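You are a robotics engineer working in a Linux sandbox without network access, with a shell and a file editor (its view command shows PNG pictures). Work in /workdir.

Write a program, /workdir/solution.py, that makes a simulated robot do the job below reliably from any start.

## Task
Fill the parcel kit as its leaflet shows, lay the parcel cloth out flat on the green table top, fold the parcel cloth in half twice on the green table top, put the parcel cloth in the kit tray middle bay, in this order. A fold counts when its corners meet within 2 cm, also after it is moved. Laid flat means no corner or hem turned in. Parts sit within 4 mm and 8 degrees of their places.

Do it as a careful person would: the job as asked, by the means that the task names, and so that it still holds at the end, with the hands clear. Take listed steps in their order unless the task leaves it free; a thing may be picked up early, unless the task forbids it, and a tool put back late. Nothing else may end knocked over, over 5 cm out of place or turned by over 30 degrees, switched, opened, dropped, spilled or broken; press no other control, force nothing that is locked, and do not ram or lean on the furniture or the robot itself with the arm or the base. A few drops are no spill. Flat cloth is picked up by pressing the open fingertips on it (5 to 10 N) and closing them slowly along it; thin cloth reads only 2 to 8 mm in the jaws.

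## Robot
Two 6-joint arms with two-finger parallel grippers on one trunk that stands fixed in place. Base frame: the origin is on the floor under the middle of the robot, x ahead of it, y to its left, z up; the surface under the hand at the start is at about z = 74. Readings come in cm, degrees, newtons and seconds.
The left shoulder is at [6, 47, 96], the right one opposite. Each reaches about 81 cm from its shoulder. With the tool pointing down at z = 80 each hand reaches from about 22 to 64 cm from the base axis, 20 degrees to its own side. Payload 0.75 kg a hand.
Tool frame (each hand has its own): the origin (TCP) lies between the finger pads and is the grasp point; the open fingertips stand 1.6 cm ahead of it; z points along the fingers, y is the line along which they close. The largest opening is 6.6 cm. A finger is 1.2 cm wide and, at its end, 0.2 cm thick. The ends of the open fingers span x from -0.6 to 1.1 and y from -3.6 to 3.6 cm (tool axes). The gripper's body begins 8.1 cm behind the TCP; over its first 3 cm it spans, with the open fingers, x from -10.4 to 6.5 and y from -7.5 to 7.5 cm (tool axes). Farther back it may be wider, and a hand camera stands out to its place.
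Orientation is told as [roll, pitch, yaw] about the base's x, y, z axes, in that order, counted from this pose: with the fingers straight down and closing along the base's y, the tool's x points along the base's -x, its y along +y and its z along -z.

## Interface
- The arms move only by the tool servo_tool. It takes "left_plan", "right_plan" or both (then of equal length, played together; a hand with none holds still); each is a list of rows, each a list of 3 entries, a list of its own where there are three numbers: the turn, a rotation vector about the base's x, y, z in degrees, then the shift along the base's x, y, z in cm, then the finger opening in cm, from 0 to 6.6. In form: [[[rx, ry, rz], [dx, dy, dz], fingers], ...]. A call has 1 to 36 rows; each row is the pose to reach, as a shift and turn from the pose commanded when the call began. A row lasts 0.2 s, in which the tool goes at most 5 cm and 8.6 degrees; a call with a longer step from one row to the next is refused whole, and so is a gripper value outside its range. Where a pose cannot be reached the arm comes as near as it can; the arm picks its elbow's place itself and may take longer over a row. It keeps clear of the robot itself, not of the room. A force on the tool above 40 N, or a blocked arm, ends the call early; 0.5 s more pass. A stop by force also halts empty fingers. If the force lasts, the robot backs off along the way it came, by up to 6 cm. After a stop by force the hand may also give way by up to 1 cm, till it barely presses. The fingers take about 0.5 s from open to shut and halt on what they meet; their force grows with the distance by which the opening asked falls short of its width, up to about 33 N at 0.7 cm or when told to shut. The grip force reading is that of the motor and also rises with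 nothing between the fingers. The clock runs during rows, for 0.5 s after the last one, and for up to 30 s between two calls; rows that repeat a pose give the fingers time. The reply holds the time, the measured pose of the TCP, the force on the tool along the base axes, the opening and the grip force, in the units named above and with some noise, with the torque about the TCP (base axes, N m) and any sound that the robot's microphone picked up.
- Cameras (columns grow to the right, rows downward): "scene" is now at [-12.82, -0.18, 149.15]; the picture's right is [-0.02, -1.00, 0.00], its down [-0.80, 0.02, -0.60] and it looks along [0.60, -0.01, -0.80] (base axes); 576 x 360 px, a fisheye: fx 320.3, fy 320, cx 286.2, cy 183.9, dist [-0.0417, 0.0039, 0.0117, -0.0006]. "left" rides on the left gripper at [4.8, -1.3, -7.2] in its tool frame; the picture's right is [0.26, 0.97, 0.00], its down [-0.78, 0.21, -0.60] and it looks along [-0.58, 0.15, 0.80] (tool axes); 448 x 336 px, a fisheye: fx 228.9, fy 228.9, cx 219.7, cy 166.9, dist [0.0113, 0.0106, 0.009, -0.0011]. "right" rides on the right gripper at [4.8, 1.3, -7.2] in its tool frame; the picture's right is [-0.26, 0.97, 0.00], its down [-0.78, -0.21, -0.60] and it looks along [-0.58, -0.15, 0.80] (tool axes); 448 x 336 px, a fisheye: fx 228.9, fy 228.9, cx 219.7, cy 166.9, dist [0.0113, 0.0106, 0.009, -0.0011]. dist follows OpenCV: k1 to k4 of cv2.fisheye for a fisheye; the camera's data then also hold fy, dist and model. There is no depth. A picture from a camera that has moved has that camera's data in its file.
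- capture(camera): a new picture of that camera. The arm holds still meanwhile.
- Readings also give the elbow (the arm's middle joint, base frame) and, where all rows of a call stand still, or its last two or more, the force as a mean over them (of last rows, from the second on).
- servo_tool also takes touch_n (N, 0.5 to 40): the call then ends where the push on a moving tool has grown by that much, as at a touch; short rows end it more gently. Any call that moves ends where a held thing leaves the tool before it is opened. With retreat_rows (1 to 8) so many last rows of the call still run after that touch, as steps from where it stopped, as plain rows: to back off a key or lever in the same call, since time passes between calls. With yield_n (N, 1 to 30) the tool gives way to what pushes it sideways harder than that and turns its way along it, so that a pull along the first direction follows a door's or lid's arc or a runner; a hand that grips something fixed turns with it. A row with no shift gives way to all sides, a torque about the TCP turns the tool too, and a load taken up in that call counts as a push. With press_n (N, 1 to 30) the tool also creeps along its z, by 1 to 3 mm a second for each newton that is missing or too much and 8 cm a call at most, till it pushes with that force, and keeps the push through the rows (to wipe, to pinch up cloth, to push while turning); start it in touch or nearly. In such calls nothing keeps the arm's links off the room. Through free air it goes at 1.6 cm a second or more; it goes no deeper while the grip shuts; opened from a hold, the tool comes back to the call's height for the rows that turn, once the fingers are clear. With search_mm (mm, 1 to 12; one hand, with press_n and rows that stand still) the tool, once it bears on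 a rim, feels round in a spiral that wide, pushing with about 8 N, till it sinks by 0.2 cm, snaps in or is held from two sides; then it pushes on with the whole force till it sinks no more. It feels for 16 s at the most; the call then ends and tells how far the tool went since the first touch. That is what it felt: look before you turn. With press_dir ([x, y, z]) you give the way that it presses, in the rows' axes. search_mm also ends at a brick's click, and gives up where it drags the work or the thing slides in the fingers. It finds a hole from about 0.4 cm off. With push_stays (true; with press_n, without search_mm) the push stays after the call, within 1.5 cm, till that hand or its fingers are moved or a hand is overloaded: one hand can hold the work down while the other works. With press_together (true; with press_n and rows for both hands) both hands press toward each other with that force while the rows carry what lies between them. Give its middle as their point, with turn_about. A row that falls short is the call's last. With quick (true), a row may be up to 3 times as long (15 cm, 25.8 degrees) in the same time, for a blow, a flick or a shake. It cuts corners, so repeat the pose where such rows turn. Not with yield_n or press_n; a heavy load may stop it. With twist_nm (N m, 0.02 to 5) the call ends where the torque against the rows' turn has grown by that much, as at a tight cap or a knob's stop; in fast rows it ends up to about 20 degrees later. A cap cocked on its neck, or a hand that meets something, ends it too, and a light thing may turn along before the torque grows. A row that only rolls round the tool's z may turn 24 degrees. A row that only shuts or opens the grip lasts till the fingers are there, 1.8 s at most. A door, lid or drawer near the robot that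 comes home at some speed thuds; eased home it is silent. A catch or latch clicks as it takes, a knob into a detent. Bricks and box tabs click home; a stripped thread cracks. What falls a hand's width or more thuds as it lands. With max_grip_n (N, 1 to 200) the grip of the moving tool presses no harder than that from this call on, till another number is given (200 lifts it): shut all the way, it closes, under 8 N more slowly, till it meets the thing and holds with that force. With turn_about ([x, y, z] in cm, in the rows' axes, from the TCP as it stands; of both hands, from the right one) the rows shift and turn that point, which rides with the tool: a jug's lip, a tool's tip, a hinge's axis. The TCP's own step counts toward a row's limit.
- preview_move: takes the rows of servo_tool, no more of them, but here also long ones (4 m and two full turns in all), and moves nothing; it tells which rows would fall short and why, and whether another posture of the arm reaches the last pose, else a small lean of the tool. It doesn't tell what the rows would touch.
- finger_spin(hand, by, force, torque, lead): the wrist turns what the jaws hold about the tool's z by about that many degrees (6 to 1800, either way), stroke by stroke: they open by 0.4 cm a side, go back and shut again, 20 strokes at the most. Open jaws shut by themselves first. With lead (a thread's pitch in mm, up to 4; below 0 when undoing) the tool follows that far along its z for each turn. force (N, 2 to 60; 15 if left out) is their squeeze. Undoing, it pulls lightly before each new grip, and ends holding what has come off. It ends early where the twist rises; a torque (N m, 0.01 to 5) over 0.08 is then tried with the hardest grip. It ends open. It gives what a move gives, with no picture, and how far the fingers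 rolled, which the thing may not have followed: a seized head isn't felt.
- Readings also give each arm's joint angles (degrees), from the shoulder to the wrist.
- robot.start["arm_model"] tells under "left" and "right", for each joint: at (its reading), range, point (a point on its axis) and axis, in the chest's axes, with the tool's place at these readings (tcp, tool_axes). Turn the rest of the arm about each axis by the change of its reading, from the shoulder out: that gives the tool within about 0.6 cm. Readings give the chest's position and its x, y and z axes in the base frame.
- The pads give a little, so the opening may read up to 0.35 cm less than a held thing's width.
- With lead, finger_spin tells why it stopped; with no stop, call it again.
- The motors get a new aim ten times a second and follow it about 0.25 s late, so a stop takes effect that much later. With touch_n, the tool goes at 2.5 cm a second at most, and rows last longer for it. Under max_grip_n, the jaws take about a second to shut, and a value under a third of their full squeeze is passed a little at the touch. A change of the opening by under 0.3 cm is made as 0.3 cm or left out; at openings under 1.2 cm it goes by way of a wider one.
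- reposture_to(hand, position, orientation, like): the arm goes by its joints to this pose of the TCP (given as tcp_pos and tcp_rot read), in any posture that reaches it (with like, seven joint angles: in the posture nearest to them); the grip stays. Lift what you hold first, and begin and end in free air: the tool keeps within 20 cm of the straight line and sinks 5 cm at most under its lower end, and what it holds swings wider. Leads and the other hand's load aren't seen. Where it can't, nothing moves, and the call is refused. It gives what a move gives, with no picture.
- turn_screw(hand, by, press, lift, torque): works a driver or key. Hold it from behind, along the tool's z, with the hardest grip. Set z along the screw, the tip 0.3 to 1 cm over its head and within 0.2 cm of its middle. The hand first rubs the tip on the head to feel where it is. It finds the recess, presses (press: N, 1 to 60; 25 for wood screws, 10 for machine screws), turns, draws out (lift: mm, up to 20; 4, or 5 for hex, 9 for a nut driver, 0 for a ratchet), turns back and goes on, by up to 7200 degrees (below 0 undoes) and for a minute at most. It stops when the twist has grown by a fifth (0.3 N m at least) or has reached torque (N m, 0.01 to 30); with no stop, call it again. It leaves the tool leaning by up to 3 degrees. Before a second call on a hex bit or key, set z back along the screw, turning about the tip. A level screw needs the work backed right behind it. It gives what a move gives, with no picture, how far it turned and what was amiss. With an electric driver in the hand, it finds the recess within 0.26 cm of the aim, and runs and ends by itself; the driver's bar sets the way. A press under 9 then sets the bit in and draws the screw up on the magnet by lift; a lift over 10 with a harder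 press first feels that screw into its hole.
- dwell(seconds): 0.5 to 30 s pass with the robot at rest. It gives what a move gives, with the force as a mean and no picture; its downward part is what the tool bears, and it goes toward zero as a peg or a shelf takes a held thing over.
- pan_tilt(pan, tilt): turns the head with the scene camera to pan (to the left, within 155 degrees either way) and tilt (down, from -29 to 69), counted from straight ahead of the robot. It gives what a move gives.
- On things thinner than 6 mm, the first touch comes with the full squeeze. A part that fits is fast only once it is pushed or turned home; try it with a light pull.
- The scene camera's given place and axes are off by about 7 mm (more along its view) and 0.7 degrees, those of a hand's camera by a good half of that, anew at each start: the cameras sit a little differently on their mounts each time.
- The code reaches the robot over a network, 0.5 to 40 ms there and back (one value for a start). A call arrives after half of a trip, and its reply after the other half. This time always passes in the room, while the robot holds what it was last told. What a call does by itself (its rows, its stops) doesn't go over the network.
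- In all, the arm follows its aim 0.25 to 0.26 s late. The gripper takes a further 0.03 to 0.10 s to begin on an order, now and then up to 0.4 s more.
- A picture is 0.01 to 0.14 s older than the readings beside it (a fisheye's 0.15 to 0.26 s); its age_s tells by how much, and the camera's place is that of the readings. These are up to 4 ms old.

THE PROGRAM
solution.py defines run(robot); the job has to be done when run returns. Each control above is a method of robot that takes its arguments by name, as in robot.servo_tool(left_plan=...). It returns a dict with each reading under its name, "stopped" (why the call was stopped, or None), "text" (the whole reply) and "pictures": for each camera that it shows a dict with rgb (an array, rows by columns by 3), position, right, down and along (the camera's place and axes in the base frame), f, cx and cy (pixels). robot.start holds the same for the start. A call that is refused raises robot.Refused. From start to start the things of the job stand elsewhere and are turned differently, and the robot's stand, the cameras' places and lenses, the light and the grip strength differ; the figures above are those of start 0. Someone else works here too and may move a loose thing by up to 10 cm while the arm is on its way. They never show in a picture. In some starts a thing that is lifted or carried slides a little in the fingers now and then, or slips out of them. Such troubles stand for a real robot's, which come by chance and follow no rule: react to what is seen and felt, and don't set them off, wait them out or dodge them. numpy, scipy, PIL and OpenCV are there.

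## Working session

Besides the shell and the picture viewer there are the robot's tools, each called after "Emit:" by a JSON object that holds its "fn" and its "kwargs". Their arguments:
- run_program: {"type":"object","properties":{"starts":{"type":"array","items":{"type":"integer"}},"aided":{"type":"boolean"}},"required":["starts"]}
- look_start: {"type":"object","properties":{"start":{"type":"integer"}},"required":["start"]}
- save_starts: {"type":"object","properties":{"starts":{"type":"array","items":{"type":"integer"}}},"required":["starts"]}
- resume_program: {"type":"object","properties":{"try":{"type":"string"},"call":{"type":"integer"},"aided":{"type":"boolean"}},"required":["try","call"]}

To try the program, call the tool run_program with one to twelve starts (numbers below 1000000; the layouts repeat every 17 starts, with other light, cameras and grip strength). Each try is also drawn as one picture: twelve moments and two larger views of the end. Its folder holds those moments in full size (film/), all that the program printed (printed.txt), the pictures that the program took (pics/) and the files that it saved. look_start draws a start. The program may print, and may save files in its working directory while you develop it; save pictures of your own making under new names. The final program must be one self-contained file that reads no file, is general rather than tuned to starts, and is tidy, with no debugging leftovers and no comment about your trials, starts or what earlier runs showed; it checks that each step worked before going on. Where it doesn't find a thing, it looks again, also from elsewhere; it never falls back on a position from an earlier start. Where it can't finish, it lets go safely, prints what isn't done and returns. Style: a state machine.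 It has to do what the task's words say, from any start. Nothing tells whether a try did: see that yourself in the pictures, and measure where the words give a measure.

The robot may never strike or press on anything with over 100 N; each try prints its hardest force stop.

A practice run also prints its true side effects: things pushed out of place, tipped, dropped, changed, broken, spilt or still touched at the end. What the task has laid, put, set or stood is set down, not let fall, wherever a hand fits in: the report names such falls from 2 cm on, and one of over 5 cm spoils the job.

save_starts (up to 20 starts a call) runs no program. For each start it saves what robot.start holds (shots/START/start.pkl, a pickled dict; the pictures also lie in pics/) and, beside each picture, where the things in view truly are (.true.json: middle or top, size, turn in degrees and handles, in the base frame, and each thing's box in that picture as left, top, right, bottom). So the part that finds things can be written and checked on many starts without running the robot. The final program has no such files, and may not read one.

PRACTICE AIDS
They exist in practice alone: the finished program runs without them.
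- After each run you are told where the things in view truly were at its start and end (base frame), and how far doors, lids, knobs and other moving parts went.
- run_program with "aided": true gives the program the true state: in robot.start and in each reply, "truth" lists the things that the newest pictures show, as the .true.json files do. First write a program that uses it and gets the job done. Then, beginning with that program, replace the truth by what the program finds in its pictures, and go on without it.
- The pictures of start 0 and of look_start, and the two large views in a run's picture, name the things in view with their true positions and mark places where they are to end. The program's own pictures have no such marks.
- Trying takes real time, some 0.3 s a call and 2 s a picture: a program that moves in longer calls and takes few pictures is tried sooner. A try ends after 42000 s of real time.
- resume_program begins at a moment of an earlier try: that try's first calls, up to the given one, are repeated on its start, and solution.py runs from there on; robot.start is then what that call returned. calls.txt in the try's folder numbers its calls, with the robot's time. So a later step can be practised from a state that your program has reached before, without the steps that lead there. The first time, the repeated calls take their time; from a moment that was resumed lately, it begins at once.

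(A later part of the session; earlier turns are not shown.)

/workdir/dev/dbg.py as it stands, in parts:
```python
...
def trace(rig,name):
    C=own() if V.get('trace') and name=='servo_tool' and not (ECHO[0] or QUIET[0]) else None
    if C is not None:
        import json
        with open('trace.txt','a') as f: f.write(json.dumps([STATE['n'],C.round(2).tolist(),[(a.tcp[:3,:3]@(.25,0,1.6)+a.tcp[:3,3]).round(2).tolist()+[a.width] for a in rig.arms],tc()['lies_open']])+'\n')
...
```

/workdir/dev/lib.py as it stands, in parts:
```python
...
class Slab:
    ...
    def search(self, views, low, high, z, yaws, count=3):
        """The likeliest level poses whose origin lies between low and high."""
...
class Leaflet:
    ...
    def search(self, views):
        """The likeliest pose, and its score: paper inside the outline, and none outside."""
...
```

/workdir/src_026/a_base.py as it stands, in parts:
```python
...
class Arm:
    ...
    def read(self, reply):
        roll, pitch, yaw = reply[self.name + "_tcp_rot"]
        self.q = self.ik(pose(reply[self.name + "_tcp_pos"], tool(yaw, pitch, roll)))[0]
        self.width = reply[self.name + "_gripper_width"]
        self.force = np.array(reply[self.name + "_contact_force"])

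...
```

```bash
cd /workdir/dev; cat t64.py; python3 t64.py 026 "111 112 114 115 116 117 120 121 122" | cut -c1-220;  python3 t64.py 025 "99 100 101 102 103 104 106 107 108 109 110" | cut -c1-220
```

```text
# first fold: stages
import sys,numpy as np,json,re
from t60 import rows
np.set_printoptions(suppress=True,linewidth=220,precision=1,floatmode='fixed',sign=' ')
for s in sys.argv[2].split():
    d=f'/workdir/runs/{sys.argv[1]}_start{s}/'; R=rows(sys.argv[1],s); T={json.loads(l)[0]:json.loads(l) for l in open(d+'trace.txt')}
    G={}
    for r in R: G.setdefault(r[0],r)
    if 'f-released' not in G: continue
    n=G['f-taken'][1]; m=max(k for k in T if k<n and T[k][2][0][3]>4); C=np.array(T[m][1]); C1=np.array(T[min(k for k in T if k>m)][1])
    for side,(i,j) in enumerate(((0,1),(3,2))):
        P=T[m][2][side]; o=lambda name:(G[name][2][j]-G[name][2][i])[[0,2]]
        print(s if not side else '   ','LR'[side],'pad-mid %5.2f'%(P[0]-(C[i,0]+C[j,0])/2),'moved',(C1-C)[[i,j],0],'z0',C[[i,j],2]-74,'| hang',o('f-hanging'),'z %.1f'%G['f-hanging'][2][i,2],'grazed',o('f-grazed'),'landed',o('f-landed'),'released',o('f-released'))
111 L pad-mid  0.92 moved [ 1.7 -1.0] z0 [ 0.1  0.1] | hang [-0.7  1.1] z 5.1 grazed [-0.2  1.0] landed [ 2.1  0.4] released [ 2.1  0.5]
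    R pad-mid -0.33 moved [ 1.2 -1.5] z0 [ 0.1  0.1] | hang [ 0.1 -0.3] z 5.5 grazed [ 0.4  0.0] landed [ 0.6 -0.4] released [ 0.7 -0.3]
112 L pad-mid  0.93 moved [ 1.7 -1.6] z0 [ 0.2  0.1] | hang [ 0.6  1.2] z 4.2 grazed [ 2.9  0.9] landed [ 2.4 -0.4] released [ 2.4 -0.3]
    R pad-mid  0.45 moved [ 1.6 -1.7] z0 [ 0.1  0.1] | hang [ 0.4  0.0] z 4.3 grazed [ 0.0 -0.1] landed [ 0.8 -0.7] released [ 0.8 -0.6]
114 L pad-mid  0.42 moved [ 1.9 -1.4] z0 [ 0.2  0.1] | hang [ 0.6  0.0] z 4.4 grazed [ 1.1  0.5] landed [ 0.7 -0.3] released [ 0.6 -0.3]
    R pad-mid  0.76 moved [ 2.0 -1.7] z0 [ 0.1  0.1] | hang [ 0.9  0.2] z 4.2 grazed [ 1.5  0.0] landed [ 1.2  0.0] released [ 1.4  0.0]
115 L pad-mid -0.03 moved [ 1.2 -1.7] z0 [ 0.6  0.1] | hang [ 1.4  0.0] z 4.5 grazed [ 1.2  0.0] landed [ 0.6 -0.3] released [ 0.6 -0.2]
    R pad-mid -0.17 moved [ 1.3 -1.5] z0 [ 0.6  0.7] | hang [ 1.1 -0.2] z 4.4 grazed [ 0.7 -0.4] landed [ 0.1 -0.9] released [ 0.2 -0.9]
116 L pad-mid  0.38 moved [ 4.1 -1.4] z0 [ 0.1  0.1] | hang [ 5.3 -1.5] z 6.5 grazed [ 2.3  0.0] landed [-0.1 -0.3] released [ 0.0 -0.3]
    R pad-mid  0.05 moved [ 1.6 -1.7] z0 [ 0.1  0.1] | hang [ 1.3  0.0] z 4.2 grazed [ 0.7  0.0] landed [ 0.9  0.0] released [ 0.9  0.0]
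117 L pad-mid  0.07 moved [ 2.3 -1.3] z0 [ 0.4  0.2] | hang [ 1.8 -1.7] z 6.8 grazed [-0.7 -0.2] landed [-1.2  0.1] released [-1.1  0.3]
    R pad-mid -0.09 moved [ 1.5 -1.5] z0 [ 0.1  0.7] | hang [ 1.6 -0.1] z 4.2 grazed [ 1.6  0.0] landed [ 0.5 -0.4] released [ 0.6 -0.4]
120 L pad-mid  1.25 moved [ 1.9 -1.6] z0 [ 0.5  0.1] | hang [ 1.1  1.3] z 4.4 grazed [ 2.7  0.9] landed [ 2.5 -0.7] released [ 2.5 -0.6]
    R pad-mid  0.27 moved [ 1.5 -1.5] z0 [ 0.1  0.1] | hang [ 0.8  0.0] z 4.3 grazed [ 1.3  0.0] landed [ 0.8 -0.1] released [ 0.9 -0.1]
121 L pad-mid  0.04 moved [ 3.7 -2.0] z0 [ 0.1  0.1] | hang [ 2.1 -2.0] z 6.3 grazed [-1.0 -0.2] landed [-1.3 -0.1] released [-1.4 -0.1]
    R pad-mid  0.22 moved [ 1.5 -1.7] z0 [ 0.3  0.1] | hang [ 0.5  0.0] z 4.2 grazed [ 0.4 -0.1] landed [ 0.5 -0.4] released [ 0.5 -0.4]
122 L pad-mid  0.37 moved [ 4.4 -1.6] z0 [ 0.3  0.1] | hang [ 2.2 -2.0] z 6.2 grazed [-1.2 -0.4] landed [-1.6 -0.7] released [-1.6 -0.6]
    R pad-mid  0.20 moved [ 1.7 -1.5] z0 [ 0.3  0.1] | hang [ 0.4  0.1] z 4.2 grazed [ 0.6 -0.2] landed [ 0.7 -0.3] released [ 0.7 -0.3]
99 L pad-mid  0.45 moved [ 1.7 -1.3] z0 [ 0.4  0.1] | hang [ 2.1  0.3] z 4.5 grazed [ 2.1  0.0] landed [ 0.9  0.0] released [ 1.0 -0.2]
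    R pad-mid  0.41 moved [ 2.2 -1.3] z0 [ 0.1  0.1] | hang [ 0.5  0.1] z 4.4 grazed [ 1.3  0.0] landed [ 0.8  0.0] released [ 0.8  0.0]
100 L pad-mid  0.37 moved [ 2.0 -1.4] z0 [ 0.3  0.3] | hang [ 1.0 -0.1] z 4.5 grazed [ 0.8  0.0] landed [ 0.4 -0.4] released [ 0.5 -0.5]
    R pad-mid  0.22 moved [ 1.8 -1.5] z0 [ 0.1  0.7] | hang [ 3.3  0.1] z 4.4 grazed [ 2.0  0.0] landed [ 0.8 -0.4] released [ 0.8 -0.4]
101 L pad-mid  0.36 moved [ 1.9 -1.3] z0 [ 0.5  0.1] | hang [ 2.0  0.2] z 4.4 grazed [ 1.3 -0.2] landed [ 1.1 -0.4] released [ 1.1 -0.4]
    R pad-mid  0.28 moved [ 1.5 -1.9] z0 [ 0.1  0.1] | hang [ 0.7  0.0] z 4.2 grazed [ 0.8  0.0] landed [ 0.7 -0.1] released [ 0.8 -0.1]
102 L pad-mid  0.00 moved [ 1.9 -1.6] z0 [ 0.7  0.1] | hang [ 0.6 -0.2] z 4.5 grazed [ 1.3  0.0] landed [ 1.1 -0.4] released [ 1.1 -0.4]
    R pad-mid  0.35 moved [ 1.2 -2.0] z0 [ 0.1  0.1] | hang [ 0.9  0.1] z 3.8 grazed [ 1.3  0.0] landed [ 1.1 -0.1] released [ 1.1 -0.1]
103 L pad-mid  0.19 moved [ 1.9 -1.5] z0 [ 0.5  0.1] | hang [ 1.0  0.1] z 5.2 grazed [ 1.4  0.7] landed [ 1.2  0.0] released [ 1.1  0.0]
    R pad-mid  0.34 moved [ 1.2 -1.3] z0 [ 0.1  0.1] | hang [ 1.2  0.1] z 5.6 grazed [ 0.4  0.0] landed [ 1.1  0.0] released [ 1.2  0.1]
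104 L pad-mid  0.13 moved [ 2.9 -1.7] z0 [ 0.1  0.1] | hang [ 1.4 -2.1] z 6.5 grazed [-1.7 -0.3] landed [-1.4 -0.1] released [-1.4 -0.1]
    R pad-mid  0.16 moved [ 1.7 -1.8] z0 [ 0.3  0.1] | hang [ 1.4 -0.1] z 4.2 grazed [ 0.2 -0.1] landed [ 0.6 -0.3] released [ 0.6 -0.3]
106 L pad-mid -0.13 moved [ 1.8 -1.8] z0 [ 0.3  0.1] | hang [ 1.3  0.2] z 4.0 grazed [ 1.3  0.0] landed [ 0.7 -0.4] released [ 0.8 -0.4]
    R pad-mid -0.00 moved [ 2.0 -1.6] z0 [ 0.2  0.2] | hang [ 0.7 -0.2] z 4.7 grazed [ 0.7 -0.1] landed [ 0.4 -0.2] released [ 0.4 -0.2]
107 L pad-mid -0.48 moved [ 1.3 -1.7] z0 [ 0.1  0.1] | hang [ 1.8  0.1] z 4.5 grazed [ 1.3  0.0] landed [ 0.5 -0.3] released [ 0.5 -0.2]
    R pad-mid -0.23 moved [ 1.1 -1.9] z0 [ 0.1  0.6] | hang [ 2.1  0.1] z 3.7 grazed [ 1.3  0.0] landed [ 0.8 -0.2] released [ 0.8 -0.2]
108 L pad-mid  0.34 moved [ 1.8 -1.7] z0 [ 0.3  0.1] | hang [ 0.5  0.1] z 5.0 grazed [ 0.4  0.0] landed [ 1.9 -0.1] released [ 1.9 -0.1]
    R pad-mid  0.39 moved [ 1.7 -1.4] z0 [ 0.1  0.1] | hang [ 0.9  0.1] z 5.6 grazed [ 1.1  0.0] landed [ 1.4  0.0] released [ 1.3  0.0]
109 L pad-mid -0.10 moved [ 2.6 -2.0] z0 [ 0.5  0.1] | hang [ 1.5 -1.7] z 6.9 grazed [ 2.7 -0.9] landed [ 0.7 -0.6] released [ 0.8 -0.6]
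    R pad-mid  0.42 moved [ 1.4 -1.4] z0 [ 0.1  0.1] | hang [ 0.4  0.3] z 5.0 grazed [ 0.5  0.0] landed [ 1.1  0.0] released [ 1.1  0.0]
110 L pad-mid  0.12 moved [ 1.7 -1.7] z0 [ 0.3  0.1] | hang [ 2.4 -0.2] z 4.8 grazed [ 0.5  0.0] landed [ 0.3 -0.3] released [ 0.4 -0.3]
    R pad-mid  0.04 moved [ 1.6 -2.0] z0 [ 0.1  0.1] | hang [ 0.0  0.2] z 3.9 grazed [ 0.6  0.0] landed [ 0.7  0.0] released [ 0.7 -0.1]
```

```bash
cd /workdir; for r in 026_start114 026_start115 026_start116 026_start117 026_start121 026_start122 025_start104 025_start109 025_start101 025_start102; do echo "== $r"; grep -A3 "TRUE before fold" runs/$r/log.txt | grep -E "pressed|stroked" | cut -c1-250; done; python3 - <<'E'
import json,numpy as np
np.set_printoptions(suppress=True,linewidth=200,precision=2)
for r,n0 in (('026_start121',359),('026_start122',388),('026_start114',431)):
    for l in open(f'/workdir/runs/{r}/trace.txt'):
        n,C,P,o=json.loads(l)
        if n0<=n<=n0+8: print(r[-3:],n,np.array(C[0]),np.array(C[1]),np.array(C[3]),np.array(P[0]))
E
```

```text
== 026_start114
[435 865] pressed (([ 0.11 -0.04  0.31] [-1.5  0.3 11.6] 0.12 -4.13) ([ 0.14 -0.05  0.18] [ 0.  -0.8 13.8] -0.16 -0.18))
[436 874] stroked (([ 0.12 -0.03  0.09] [-0.8  1.3 13. ] 0.24) ([-0.28  0.17  0.2 ] [-3.5 -2.8 13. ] 0.24))
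== 026_start115
[409 818] pressed (([-0.01  0.05  0.06] [0.5 0.2 9.5] 0.13 -4.12) ([0.13 0.02 0.18] [ 0.6  1.8 13. ] -0.22 -0.29))
[410 822] stroked (([-0.02  0.02  0.06] [-2.1  1.2 10. ] 0.21) ([0.17 0.03 0.18] [ 0.5 -1.5 11.4] 0.21))
== 026_start116
[377 705] pressed (([ 0.03 -0.06  0.13] [-3.   1.5 14.1] 0.07 -4.06) ([-0.1  -0.06  0.04] [-4.  -3.5  9.3] 0.12 0.03))
[378 714] stroked (([0.21 0.02 0.13] [-1.7  0.  14.3] 0.23) ([-0.1  -0.04  0.02] [ 1.5  1.7 12. ] 0.34))
== 026_start117
[430 846] pressed (([ 0.05 -0.07  0.19] [-1.8  0.9 13.9] 0.27 -4.07) ([0.02 0.08 0.13] [-1.4 -2.8 10.6] -0.31 -0.07))
[431 854] stroked (([0.16 0.04 0.19] [-2.9  1.4 13.8] 0.53) ([ 0.1  -0.04  0.13] [-1.9 -2.1 11.2] 0.21))
== 026_start121
[362 720] pressed (([ 0.18 -0.07  0.23] [ 1.  -0.4 15.4] 0.44 -4.24) ([ 0.07 -0.03  0.16] [-2.9 -4.5 12.2] -0.14 -0.10))
[363 731] stroked (([ 0.02 -0.14  0.22] [-0.8  1.5 16. ] 0.24) ([-0.1  -0.03  0.14] [-1.6 -4.1 14. ] 0.24))
== 026_start122
[391 765] pressed (([ 0.27 -0.11  0.23] [ 0.5  0.4 16.4] 0.61 -4.45) ([0.   0.06 0.11] [ 2.3  1.9 12.6] -0.02 0.15))
[392 773] stroked (([ 0.15 -0.35  0.21] [-0.9  1.5 18.9] 0.22) ([ 0.14 -0.04  0.11] [-1.2 -0.7 11.5] 0.39))
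== 025_start104
[378 744] pressed (([0.07 0.02 0.22] [ 1.6 -0.7 15.3] 0.29 -3.98) ([0.06 0.1  0.11] [-0.8  0.1  7.5] -0.24 -0.27))
[379 754] stroked (([ 0.13 -0.08  0.21] [ 0.4 -0.1 14.9] 0.43) ([ 0.03 -0.05  0.12] [ 0.5  1.9 10.9] 0.37))
== 025_start109
[402 799] pressed (([0.1 0.  0.2] [ 0.6  0.  14.1] 0.29 -4.21) ([-0.04  0.05 -0.08] [ 3.1  3.8 10.5] 0.02 -0.01))
[404 810] stroked (([ 0.1  -0.12  0.21] [0.8 1.6 6. ] 0.22) ([-0.1  -0.09 -0.06] [1.3 4.1 2.2] 0.26))
== 025_start101
[355 702] pressed (([ 0.09 -0.04  0.13] [-1.5  1.5 12.4] 0.13 -4.03) ([ 0.09 -0.08  0.02] [3.3 2.8 9.5] 0.03 0.06))
[356 711] stroked (([ 0.08 -0.05  0.12] [ 1.4 -0.8 13.7] 0.22) ([-0.1   0.12  0.01] [-1.2 -2.8  9.7] 0.34))
== 025_start102
[444 881] pressed (([ 0.   -0.1   0.14] [ 0.  -1.7 10.7] 0.24 -4.10) ([0.19 0.06 0.17] [ 1.7  1.  10.6] -0.12 -0.31))
[445 890] stroked (([0.06 0.03 0.13] [-1.5  1.9 13.1] 0.48) ([-0.35  0.14  0.16] [ 0.3  0.7 14.1] 0.46))
121 360 [20.63 29.6  74.1 ] [50.02 30.66 74.1 ] [ 20.7 -11.6  74.3] [35.03 27.31 74.91  4.5 ]
121 361 [20.63 29.6  74.1 ] [50.02 30.66 74.1 ] [ 20.7 -11.6  74.3] [35.23 27.16 74.38  4.5 ]
121 362 [20.63 29.7  74.1 ] [50.02 30.66 74.1 ] [ 20.7 -11.6  74.3] [35.37 27.13 74.29  4.47]
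121 363 [24.32 30.53 74.1 ] [48.02 30.64 74.1 ] [ 22.19 -10.99  74.3 ] [35.2  27.06 74.28  0.24]
121 364 [24.12 30.63 74.1 ] [48.02 30.64 74.1 ] [ 22.29 -10.99  74.3 ] [35.43 26.87 76.25  0.24]
121 365 [19.58 34.99 80.3 ] [21.18 34.9  78.3 ] [20.75 -6.4  78.2 ] [20.56 31.59 91.54  0.24]
121 367 [27.58 34.66 74.3 ] [26.58 34.95 74.1 ] [25.35 -6.26 74.2 ] [30.9  31.59 84.95  0.24]
122 389 [20.58 29.75 74.3 ] [50.28 30.52 74.1 ] [ 20.95 -11.75  74.3 ] [35.54 26.93 75.28  4.51]
122 390 [20.58 29.75 74.3 ] [50.28 30.52 74.1 ] [ 20.95 -11.75  74.3 ] [35.75 26.85 74.38  4.51]
122 391 [20.58 29.75 74.3 ] [50.18 30.52 74.1 ] [ 20.95 -11.75  74.3 ] [35.75 26.81 74.29  4.51]
122 392 [24.98 30.22 74.4 ] [48.58 30.33 74.1 ] [ 22.66 -10.97  74.3 ] [35.65 26.57 74.27  0.22]
122 393 [24.98 30.22 74.4 ] [48.48 30.33 74.1 ] [ 22.85 -11.17  74.3 ] [35.66 26.49 75.69  0.22]
122 394 [19.22 35.06 80.2 ] [20.72 34.55 78.2 ] [20.09 -6.25 78.2 ] [20.48 31.29 91.57  0.22]
122 396 [27.02 35.3  74.5 ] [25.82 34.81 74.1 ] [25.49 -6.39 74.3 ] [30.65 31.5  84.89  0.22]
114 432 [24.36 30.39 74.2 ] [53.35 28.92 74.1 ] [23.69 -9.91 74.1 ] [39.26 26.78 75.05  4.5 ]
114 433 [24.36 30.39 74.2 ] [53.35 28.92 74.1 ] [23.69 -9.91 74.1 ] [39.2  26.85 74.4   4.52]
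114 434 [24.36 30.39 74.2 ] [53.45 29.02 74.1 ] [23.69 -9.91 74.1 ] [39.37 26.76 74.37  4.48]
114 435 [24.36 30.39 74.2 ] [53.45 29.02 74.1 ] [23.69 -9.91 74.1 ] [39.33 26.78 74.37  4.52]
114 436 [26.27 30.97 74.3 ] [52.06 29.63 74.1 ] [ 25.68 -10.73  74.1 ] [39.34 26.8  74.36  0.24]
114 437 [26.37 30.97 74.3 ] [52.16 29.63 74.1 ] [ 25.58 -10.73  74.1 ] [39.24 26.84 75.98  0.22]
114 438 [19.8  34.73 78.4 ] [20.39 33.12 78.4 ] [19.62 -6.67 78.2 ] [20.66 31.07 91.67  0.22]
```

```bash
cd /workdir; cat dev/crop.py; cd dev; python3 crop.py 026 "121" "0358_v-left,0372_v-left,0374_top" 3 2>&1 | tail -3
```

```text
# crop.py RUN "starts" pattern cols x0 y0 x1 y1 scale -> pics/a.png
import sys,glob,cv2,numpy as np
run,starts,pat,cols=sys.argv[1:5]; x0,y0,x1,y1=map(int,sys.argv[5:9]); z=float(sys.argv[9]); ims=[]
for s in starts.split():
  for p in pat.split(','):
    for f in sorted(glob.glob(f'/workdir/runs/{run}_start{s}/dbg/*{p}*.jpg'))[:1]:
        im=cv2.resize(cv2.imread(f)[y0:y1,x0:x1],None,fx=z,fy=z,interpolation=cv2.INTER_CUBIC); cv2.putText(im,s+' '+f.split('/')[-1][:-4],(3,14),0,.45,(0,255,255),1); ims.append(im)
cols=int(cols); ims+=[np.zeros_like(ims[0])]*(-len(ims)%cols)
cv2.imwrite('/workdir/pics/a.png',np.vstack([np.hstack(ims[i:i+cols]) for i in range(0,len(ims),cols)]))
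    run,starts,pat,cols=sys.argv[1:5]; x0,y0,x1,y1=map(int,sys.argv[5:9]); z=float(sys.argv[9]); ims=[]
                                       ^^^^^^^^^^^
ValueError: not enough values to unpack (expected 4, got 0)
```

```bash
cd /workdir/dev; python3 crop.py 026 "121 122 116 114" "v-left" 2 0 0 448 336 1 >/dev/null; python3 - <<'E'
import cv2,glob,numpy as np
ims=[]
for s,n in ((121,369),(122,398),(116,384),(114,442),(111,469),(120,420)):
    fs=[f for f in sorted(glob.glob(f'/workdir/runs/026_start{s}/dbg/*_v-left.jpg')) if int(f.split('/')[-1][:4])>n][:1]
    im=cv2.imread(fs[0]); cv2.putText(im,f'{s} '+fs[0][-15:],(3,14),0,.45,(0,255,255),1); ims.append(im)
cv2.imwrite('/workdir/pics/a.png',np.vstack([np.hstack(ims[:3]),np.hstack(ims[3:])]))
E
```

```text
(no output)
```

View /workdir/pics/a.png

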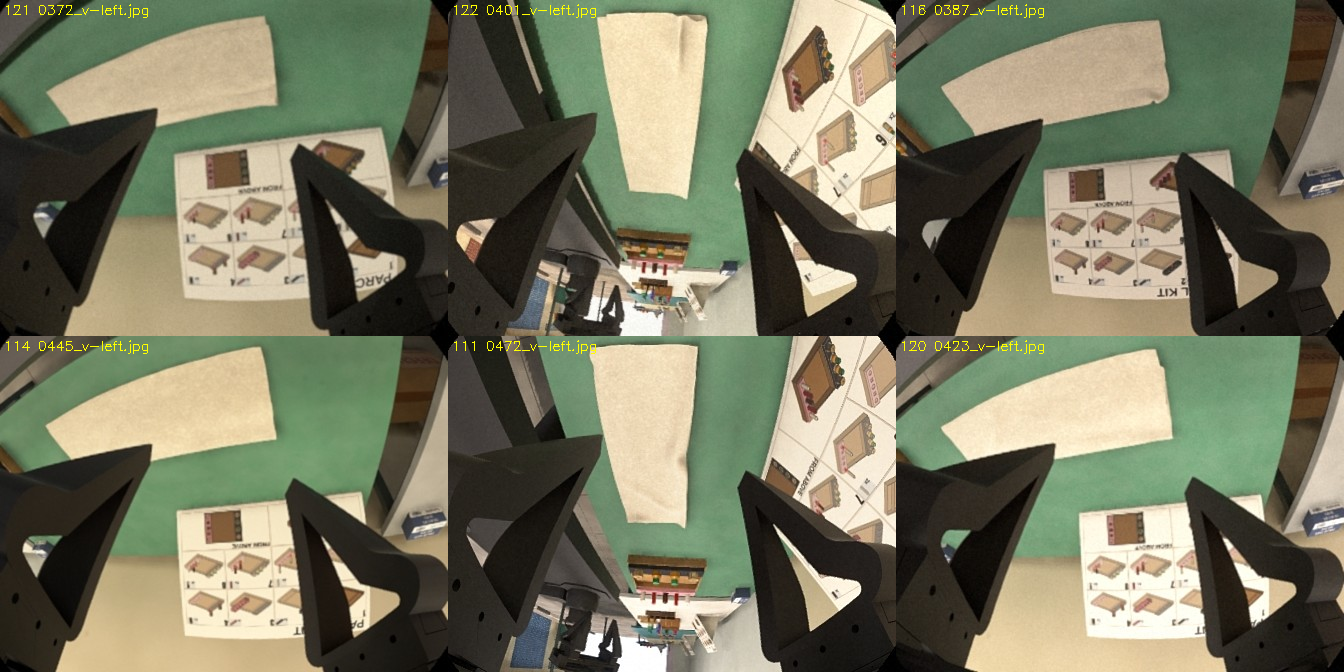

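```bash
cd /workdir; python3 - <<'E'
import re,glob,json,numpy as np,sys
sys.path.insert(0,'dev')
for d in sorted(glob.glob('runs/02[256]_start*')):
    L=open(d+'/log.txt').read().splitlines()
    i=next((i for i,l in enumerate(L) if 'TRUE before fold' in l),None)
    if i is None: continue
    P=[l for l in L[i:i+6] if 'pressed' in l][:1]; S=[l for l in L[i:i+6] if 'stroked' in l][:1]; H=[l for l in L[i:i+30] if 'f-hanging' in l][:1]
    if not (P and S and H): continue
    f=lambda l:[float(x) for x in re.findall(r'-?\d+\.\d*',l.split(']',1)[1])]
    p,s=f(P[0]),f(S[0]); rel=np.array(json.loads(re.search(r'rel (\(.*\)) mean',H[0])[1].replace('(','[').replace(')',']').replace(' ',',')))
    print(d[5:], 'L gap %.2f F %4.1f roll %5.2f | gap %.2f F %4.1f w %.2f dz %5.1f'%(p[2],p[5],p[6],s[2],s[5],s[6],rel[1,2]-rel[0,2]),'   R gap %5.2f F %4.1f roll %5.2f | gap %5.2f F %4.1f w %.2f dz %5.1f'%(p[10],p[13],p[14],s[9],s[12],s[13],rel[2,2]-rel[3,2]))
E
sed -n '/def pressing/,/^    def [a-z]*(self/p' src/a_base.py; grep -n "STIFF" src/*.py
```

```text
025_start100 L gap 0.19 F 13.5 roll  0.57 | gap 0.19 F 14.4 w 0.22 dz  -0.1    R gap  0.13 F 12.2 roll -0.08 | gap  0.13 F 11.7 w 0.22 dz   0.1
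025_start101 L gap 0.13 F 12.4 roll  0.13 | gap 0.12 F 13.7 w 0.22 dz   0.2    R gap  0.02 F  9.5 roll  0.03 | gap  0.01 F  9.7 w 0.34 dz   0.0
025_start102 L gap 0.14 F 10.7 roll  0.24 | gap 0.13 F 13.1 w 0.48 dz  -0.2    R gap  0.17 F 10.6 roll -0.12 | gap  0.16 F 14.1 w 0.46 dz   0.1
025_start103 L gap 0.18 F 15.5 roll  0.22 | gap 0.20 F  5.4 w 0.22 dz   0.1    R gap  0.16 F 13.2 roll -0.12 | gap  0.17 F  3.9 w 0.22 dz   0.1
025_start104 L gap 0.22 F 15.3 roll  0.29 | gap 0.21 F 14.9 w 0.43 dz  -2.1    R gap  0.11 F  7.5 roll -0.24 | gap  0.12 F 10.9 w 0.37 dz  -0.1
025_start106 L gap 0.01 F 11.8 roll  0.02 | gap 0.05 F  9.0 w 0.20 dz   0.2    R gap  0.04 F 11.6 roll -0.01 | gap  0.03 F  9.6 w 0.20 dz  -0.2
025_start107 L gap 0.12 F 16.7 roll  0.10 | gap 0.11 F 13.3 w 0.24 dz   0.1    R gap  0.19 F 14.5 roll -0.13 | gap  0.18 F 11.2 w 0.24 dz   0.1
025_start108 L gap 0.05 F 11.1 roll  0.20 | gap 0.08 F  4.0 w 0.20 dz   0.1    R gap  0.09 F 11.0 roll -0.15 | gap  0.08 F  3.1 w 0.20 dz   0.1
025_start109 L gap 0.20 F 14.1 roll  0.29 | gap 0.21 F  6.0 w 0.22 dz  -1.7    R gap -0.08 F 10.5 roll  0.02 | gap -0.06 F  2.2 w 0.26 dz   0.3
025_start110 L gap 0.12 F 15.1 roll  0.09 | gap 0.16 F 14.8 w 0.28 dz  -0.2    R gap  0.11 F 12.1 roll  0.04 | gap  0.13 F 12.8 w 0.22 dz   0.2
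025_start99 L gap 0.15 F 13.7 roll  0.02 | gap 0.12 F 15.5 w 0.23 dz   0.3    R gap  0.00 F  7.9 roll  0.12 | gap -0.01 F  9.8 w 0.23 dz   0.1
026_start111 L gap 0.08 F 11.7 roll -0.07 | gap 0.09 F  3.6 w 0.25 dz   1.1    R gap  0.10 F 10.0 roll -0.23 | gap  0.14 F  2.1 w 0.20 dz  -0.3
026_start112 L gap 0.14 F  8.6 roll -0.07 | gap 0.11 F 12.9 w 0.23 dz   1.2    R gap  0.10 F 10.5 roll -0.10 | gap  0.08 F 11.9 w 0.23 dz   0.0
026_start114 L gap 0.31 F 11.6 roll  0.12 | gap 0.09 F 13.0 w 0.24 dz   0.0    R gap  0.18 F 13.8 roll -0.16 | gap  0.20 F 13.0 w 0.24 dz   0.2
026_start115 L gap 0.06 F  9.5 roll  0.13 | gap 0.06 F 10.0 w 0.21 dz   0.0    R gap  0.18 F 13.0 roll -0.22 | gap  0.18 F 11.4 w 0.21 dz  -0.2
026_start116 L gap 0.13 F 14.1 roll  0.07 | gap 0.13 F 14.3 w 0.23 dz  -1.5    R gap  0.04 F  9.3 roll  0.12 | gap  0.02 F 12.0 w 0.34 dz   0.0
026_start117 L gap 0.19 F 13.9 roll  0.27 | gap 0.19 F 13.8 w 0.53 dz  -1.7    R gap  0.13 F 10.6 roll -0.31 | gap  0.13 F 11.2 w 0.21 dz  -0.1
026_start120 L gap 0.22 F 11.6 roll  0.37 | gap 0.21 F 12.4 w 0.22 dz   1.3    R gap  0.15 F 10.5 roll -0.07 | gap  0.15 F 13.1 w 0.22 dz   0.0
026_start121 L gap 0.23 F 15.4 roll  0.44 | gap 0.22 F 16.0 w 0.24 dz  -2.0    R gap  0.16 F 12.2 roll -0.14 | gap  0.14 F 14.0 w 0.24 dz   0.0
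026_start122 L gap 0.23 F 16.4 roll  0.61 | gap 0.21 F 18.9 w 0.22 dz  -2.0    R gap  0.11 F 12.6 roll -0.02 | gap  0.11 F 11.5 w 0.39 dz   0.1
    def pressing(self, q, force):
        """The joint angles to aim at so that the tool, held up at q, presses straight down."""
        levers = np.degrees(self.fk(q + 0.01 * np.eye(6))[:, 2, 3] - self.fk(q)[2, 3])
        return q - force * levers * self.trail[1]

    def commands(self, path):
```

```bash
cd /workdir; cat src/d_rig.py
```

```text
# ---------------------------------------------------------------- the robot in its room

class Thing:
    """Something on the table or in a hand; T is None while its place is not known."""

    def __init__(self, shape, T=None):
        self.shape, self.T, self.placed = shape, T, False
        self.handled = 0

    def distance(self, points):
        return self.shape.distance(apply(inv(self.T), points))

    @property
    def middle(self):
        return apply(self.T, self.shape.length / 2 * Z) if isinstance(self.shape, Part) else pos(self.T)

    @property
    def top(self):
        return TABLE + (27 if self.shape is LEAFLET else 10)

    @property
    def standing(self):
        return self.T[2, 2] > 0.9


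class Rig:
    """Moves the arms clear of what is known to stand about, and takes pictures."""

    def __init__(self, robot):
        self.robot = robot
        self.arms = self.left, self.right = [Arm(name, robot.start) for name in ("left", "right")]
        self.things = []
        self.calibration = self.reference = None

    def other(self, arm):
        return self.left if arm is self.right else self.right

    def call(self, name, **arguments):
        try:
            reply = getattr(self.robot, name)(**arguments)
        except self.robot.Refused as refusal:
            raise Retry(f"{name} was refused: {refusal}")
        dbg.STATE['n'] += 1; dbg.STATE['t'] = reply.get('time', dbg.STATE['t']); dbg.STATE['truth'] = reply.get('truth') or dbg.STATE.get('truth')  # DBG
        if reply.get('stopped'): log('stopped', reply['stopped'][:110])  # DBG
        if "left_tcp_pos" in reply:
            for arm in self.arms:
                arm.read(reply)
                if reply.get("stopped"):
                    arm.resync()
        dbg.trace(self, name)  # DBG
        return reply

    # ------------------------------------------------------------ moving

    def follow(self, paths, free=True, openings=None, cloth=None, **options):
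        """Plays joint paths together, the fingers going evenly to any openings; free: nothing is to be touched.

        With cloth ("held" or "pressed") the move goes on after a finger has lost touch with it.
        """
        count = max(len(path) for path in paths.values()) + 1
        grips = {arm: np.full(count, arm.grip) for arm in paths}
        for arm, opening in (openings or {}).items():
            arm.grip = opening
            grips[arm] = np.interp(np.arange(count), (-1, count - 2), (arm.width, opening)).clip(0, OPEN)
        paths = {arm: np.vstack([path] + [path[-1]] * (count - len(path))) for arm, path in paths.items()}
        plans = {arm: arm.commands(path) for arm, path in paths.items()}
        starts, done, shortfalls = {arm: arm.joints for arm in paths}, 0, 0
        while done < count:
            rows = {arm: self.rows(arm, poses[done:done + 36], grips[arm][done:]) for arm, poses in plans.items()}
            length = min(len(r) for r in rows.values())
            reply = self.call("servo_tool", **{arm.name + "_plan": r[:length] for arm, r in rows.items()}, **options)
            slip = cloth and re.search(r"row (\d+).*left the tool", reply["stopped"] or "")
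            if slip:
                for arm in paths if cloth == "pressed" else ():
                    arm.command = arm.fk(arm.q)
                done += max(1, min(int(slip[1]), length - 1))
                continue
            if reply["stopped"]:
                return reply["stopped"]
            for arm, r in rows.items():
                spin, shift, _ = r[length - 1]
                arm.command = pose(pos(arm.command) + shift, rot(spin) @ arm.command[:3, :3])
            if any(norm(pos(arm.command) - pos(arm.fk(arm.q))) > 5 for arm in paths):
                for arm in paths:
                    arm.resync()
                shortfalls += 1
                log('short', done, length, count, [arm.tcp for arm in paths])  # DBG
                if not cloth or shortfalls > 8:
                    return "the arm fell short"
                gaps = sum(norm(pos(poses[done:done + length]) - pos(arm.command)) for arm, poses in plans.items())
                length = min(gaps.argmin() + 2, count - done - 1)
            done += length
        for arm, path in paths.items():
            if free:
                arm.learn(path[-1] - (path[-4] if count > 3 else starts[arm]))
        return None

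    @staticmethod
    def rows(arm, poses, grips):
        """Servo rows to as many of these poses as one call can take."""
        rows, last = [], np.zeros(6)
        for T, grip in zip(poses, grips):
            row = np.r_[rotvec(T[:3, :3] @ arm.command[:3, :3].T), pos(T) - pos(arm.command)]
            excess = max(norm(row[:3] - last[:3]) / 8.4, norm(row[3:] - last[3:]) / 4.9)
            if excess > 1 and rows:
                break
            last = row / max(excess, 1)
            rows.append([last[:3].tolist(), last[3:].tolist(), float(grip)])
        return rows

    def must(self, paths, **options):
        stopped = self.follow(paths, **options)
        if stopped:
            raise Retry(f"a move was stopped: {stopped}")

    def slide(self, arm, *poses, step=3.0, **options):
        """Moves the tool straight through these poses."""
        self.must({arm: self.way(arm, poses, step)}, **options)

    @staticmethod
    def way(arm, poses, step):
        path = np.vstack([arm.line(A, B, step) for A, B in zip([arm.tcp, *poses], poses)])
        if np.abs(np.diff(np.vstack([arm.joints, path]), axis=0)).max() > 40:
            raise Retry(f"the {arm.name} arm cannot go that way")
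        return path

    def glide(self, stops, step=2.0, force=0, **options):
        """Moves the tools in step with each other, each straight through its list of poses, pressing down with any force."""
        stops = {arm: [arm.tcp, *poses] for arm, poses in stops.items()}
        legs = {arm: [(A, pos(B) - pos(A), rotvec(B[:3, :3] @ A[:3, :3].T)) for A, B in zip(poses, poses[1:])]
                for arm, poses in stops.items()}
        rows = np.max([[max(norm(shift) / step, norm(spin) / 6, 1e-3) for _, shift, spin in own]
                       for own in legs.values()], 0)
        ends = np.r_[0, np.cumsum(rows)]
        moments = np.interp(eased(ends[-1]) * ends[-1], ends, np.arange(len(ends)))
        paths = {}
        for arm, own in legs.items():
            index = np.minimum(moments.astype(int), len(own) - 1)
            poses = [pose(pos(own[k][0]) + s * own[k][1], rot(s * own[k][2]) @ own[k][0][:3, :3])
                     for k, s in zip(index, moments - index)]
            paths[arm] = arm.ik(np.array(poses))[0]
            if np.abs(np.diff(np.vstack([arm.joints, paths[arm]]), axis=0)).max() > 40:
                raise Retry(f"the {arm.name} arm cannot go that way")
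            if force:
                paths[arm] = np.array([arm.pressing(q, force) for q in paths[arm]])
        self.must(paths, **options)

    def settle(self, arm, T, point=(0, 0, 0), within=0.06):
        """Corrects the last bit, until this point of the tool is over its place at T."""
        for _ in range(4):
            miss = apply(arm.tcp, point) - apply(T, point)
            log('settle', miss) if VERBOSE else 0  # DBG
            if norm(miss * (1, 1, 0.3)) < within:
                return
            self.must({arm: arm.ik(T)[0][None]})

    def fingers(self, openings, force=200, step=OPEN):
        """Opens or shuts the fingers by so many cm a row; tells whether nothing stopped them."""
        for attempt in range(3):
            count = int(np.ceil(max(abs(opening - arm.width) for arm, opening in openings.items()) / step))
            plans = {}
            for arm, opening in openings.items():
                arm.grip = float(np.clip(opening, 0, OPEN))
                widths = np.r_[np.linspace(min(arm.width, OPEN), arm.grip, count + 1)[1:], arm.grip].clip(0)
                plans[arm.name + "_plan"] = [[[0, 0, 0], [0, 0, 0], width] for width in widths.tolist()]
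            if not self.call("servo_tool", max_grip_n=force, **plans)["stopped"]:
                return attempt == 0
        raise Retry("the fingers keep being stopped")

    # ------------------------------------------------------------ keeping clear

    def clearance(self, arm, poses, opening=None, ignore=(), alone=False, loaded=False):
        """For each tool pose, the arm's least distance from the things, the stand and the other arm."""
        centres, radii = arm.balls(poses, max(arm.width, arm.grip) if opening is None else opening)
        allowance = 2.0 * (radii == 0)
        if loaded and arm.load:
            skin = arm.load.shape.skin
            centres = np.concatenate([centres, apply(poses @ arm.held, skin)], -2)
            radii, allowance = (np.r_[values, np.zeros(len(skin))] for values in (radii, allowance))
        above = (centres[..., 2] - radii - TABLE + allowance).min(-1)
        gaps = box_distance(centres - np.mean(STAND, 0), (STAND[1] - STAND[0]) / 2)
        carried = [a.load for a in self.arms]
        for thing in self.things:
            if thing.T is not None and thing not in ignore and thing not in carried:
                near = centres[..., 2] - radii < thing.top + 4
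                gaps[near] = np.minimum(gaps[near], thing.distance(centres[near]))
        least = np.minimum((gaps - radii).min(-1), above)
        other = self.other(arm)
        if not alone and norm(pos(other.tcp) - pos(other.park)) > 8:
            least = np.minimum(least, apart((centres, radii), other.balls(other.tcp, other.width)))
        return least

    def effort(self, arm, poses, starts, opening, ignore):
        """What it costs to bring the tool from starts to poses; infinite where it cannot."""
        (q, margin), (q_start, margin_start) = arm.ik(poses), arm.ik(starts)
        margin = np.minimum(margin, margin_start)
        able = (margin > 1) & (np.abs(q - q_start).max(-1) < 60)
        gaps = np.full(len(poses), np.inf)
        for share in (0,) if starts is poses else (0, 0.25, 1):
            if able.any():
                ways = shifted(poses[able], share * (pos(starts) - pos(poses))[able])
                gaps[able] = np.minimum(gaps[able], self.clearance(arm, ways, opening, ignore, alone=True))
                able &= gaps > 0.05
        return np.where(able, 1.2 * np.maximum(0, 1.8 - gaps) ** 2 + np.maximum(0, 1 - margin / 10)
                        + np.abs(q[:, 5] - arm.joints[5]) / 250, np.inf)

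    def route(self, arm, goal, ignore=()):
        """A joint path to the goal that keeps clear of everything."""
        here, end = arm.tcp, arm.ik(goal)[0]
        ends = self.clearance(arm, np.array([here, goal]), ignore=ignore, loaded=True)

        def raised(T, height):
            inward = np.arange(0, 13, 2)[:, None] * unit((arm.shoulder - pos(T)) * (1, 1, 0))
            poses = shifted(T, (max(0, height - T[2, 3]) * Z + inward) * (height > T[2, 3]))
            return poses[(arm.ik(poses)[1] > -1).argmax()]

        def ways():
            yield arm.sweep(arm.joints, end)
            middles = [None] + [arm.ik(pose(arm.shoulder + turn(2, yaw) @ (out, 0, up), tool(yaw)))[0]
                                for out, up in ((28, 8), (22, 14)) for yaw in
                                heading(pos(np.array([here, goal])) - arm.shoulder)]
            for middle, height in itertools.product(middles, (89, 94, 99, 104, 110)):
                A, B = raised(here, height), raised(goal, height)
                stops, margins = arm.ik(np.array([A, B]))
                if margins.min() > -2:
                    stops = stops if middle is None else [stops[0], middle, stops[1]]
                    yield np.vstack([arm.line(here, A)] * int(A[2, 3] > here[2, 3])
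                                    + [arm.sweep(a, b) for a, b in zip(stops, stops[1:])]
                                    + [arm.line(B, goal)] * int(B[2, 3] > goal[2, 3]))

        best = (-np.inf, None)
        for path in ways():
            fine = np.vstack([path, (path + np.vstack([arm.joints, path[:-1]])) / 2])
            poses = arm.fk(fine)
            wanted = np.minimum(3.0, np.min([gap + 0.12 * norm(pos(poses) - pos(T))
                                             for gap, T in zip(ends, (here, goal))], 0))
            spare = (self.clearance(arm, poses, ignore=ignore, loaded=True) - wanted).min()
            if spare > -0.3:
                return path
            best = max(best, (spare, path), key=lambda entry: entry[0])
        log('route: tight', best[0], ends, here, goal)  # DBG
        if best[0] < -1.5:
            raise Retry(f"no free way for the {arm.name} arm")
        return best[1]

    def go(self, arm, goal, ignore=()):
        self.must({arm: self.route(arm, goal, ignore)})

    def go_all(self, goals):
        """Moves the arms to their goals, together where their ways keep apart."""
        if len(goals) == 2:
            try:
                paths = {arm: self.route(arm, goal) for arm, goal in goals.items()}
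            except Retry:
                paths = None
            if paths:
                rows = np.arange(max(map(len, paths.values())))
                balls = [arm.balls(arm.fk(path[np.minimum(rows, len(path) - 1)]), OPEN) for arm, path in paths.items()]
                if apart(*balls).min() > 3:
                    return self.must(paths)
        for arm in sorted(goals, key=lambda a: -self.clearance(a, goals[a][None])[0]):
            self.go(arm, goals[arm])

    def rise(self, arm):
        """Lifts the tool out from among the things."""
        T = arm.tcp
        if T[2, 3] < 88:
            way = unit(Z - T[:3, 2]) * (90 - T[2, 3])
            self.follow({arm: self.way(arm, [shifted(T, way)], 2.0)})

    def park(self, *arms):
        self.go_all({arm: arm.park for arm in arms if norm(pos(arm.tcp) - pos(arm.park)) > 3})

    # ------------------------------------------------------------ looking

    def picture(self, arm=None):
        """A view from this arm's camera, or from the head."""
        name = arm.name if arm else "scene"
        picture = self.call("capture", camera=name)["pictures"][name]
        if arm:
            view = View(picture, arm.tcp @ arm.mount, self.reference)
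            view.arm, view.q = arm, arm.q
            view.hide_fingers(arm.tcp, arm.width)
            if arm.width > OPEN - 0.2:
                arm.sight = copy.copy(view)
                view.hidden = view.hidden.copy()
        else:
            self.calibration = self.calibration or Calibration(self.arms, camera_pose(picture))
            view = View(picture, self.calibration.scene, self.reference)
            self.reference = view.reference
        for seen in self.arms:
            if seen is not arm:
                centres, radii = seen.balls(seen.tcp, seen.width)
                view.hide_balls(centres, np.maximum(radii, 0.5))
        return view

    def viewpoint(self, arm, target, distance, yaws=range(-165, 181, 15), pitches=(15, 0, 30, -15, -30, -45),
                  rolls=(0,), points=None):
        """A tool pose from which the camera has the target, and most of the points, in the free part of its picture."""
        angles = mesh(yaws, pitches, rolls)
        R = tool(*angles.T)
        poses = pose(target - R @ (distance * unit(np.array([-0.25, 0, 1])) + pos(arm.mount)), R)
        q, margin = arm.ik(poses)
        cost = (np.abs(q - arm.joints).max(1) / 90 + np.abs(angles[:, 1] - pitches[0]) / 30
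                + 100 * (margin < 3) + 100 * (self.clearance(arm, poses, loaded=True) < 3))
        for k in np.flatnonzero(cost < 100) if points is not None else ():
            arm.sight.frame = poses[k] @ arm.mount
            cost[k] += 20 * (1 - arm.sight.sees(points).mean())
        return poses[cost.argmin()] if cost.min() < 100 else None


def apart(one, two):
    """The least gap between two sets of balls."""
    (a, ra), (b, rb) = one, two
    square = (a * a).sum(-1)[..., None] + (b * b).sum(-1)[..., None, :] - 2 * a @ np.swapaxes(b, -1, -2)
    return (np.sqrt(np.maximum(square, 0)) - ra[:, None] - rb).min((-1, -2))
```

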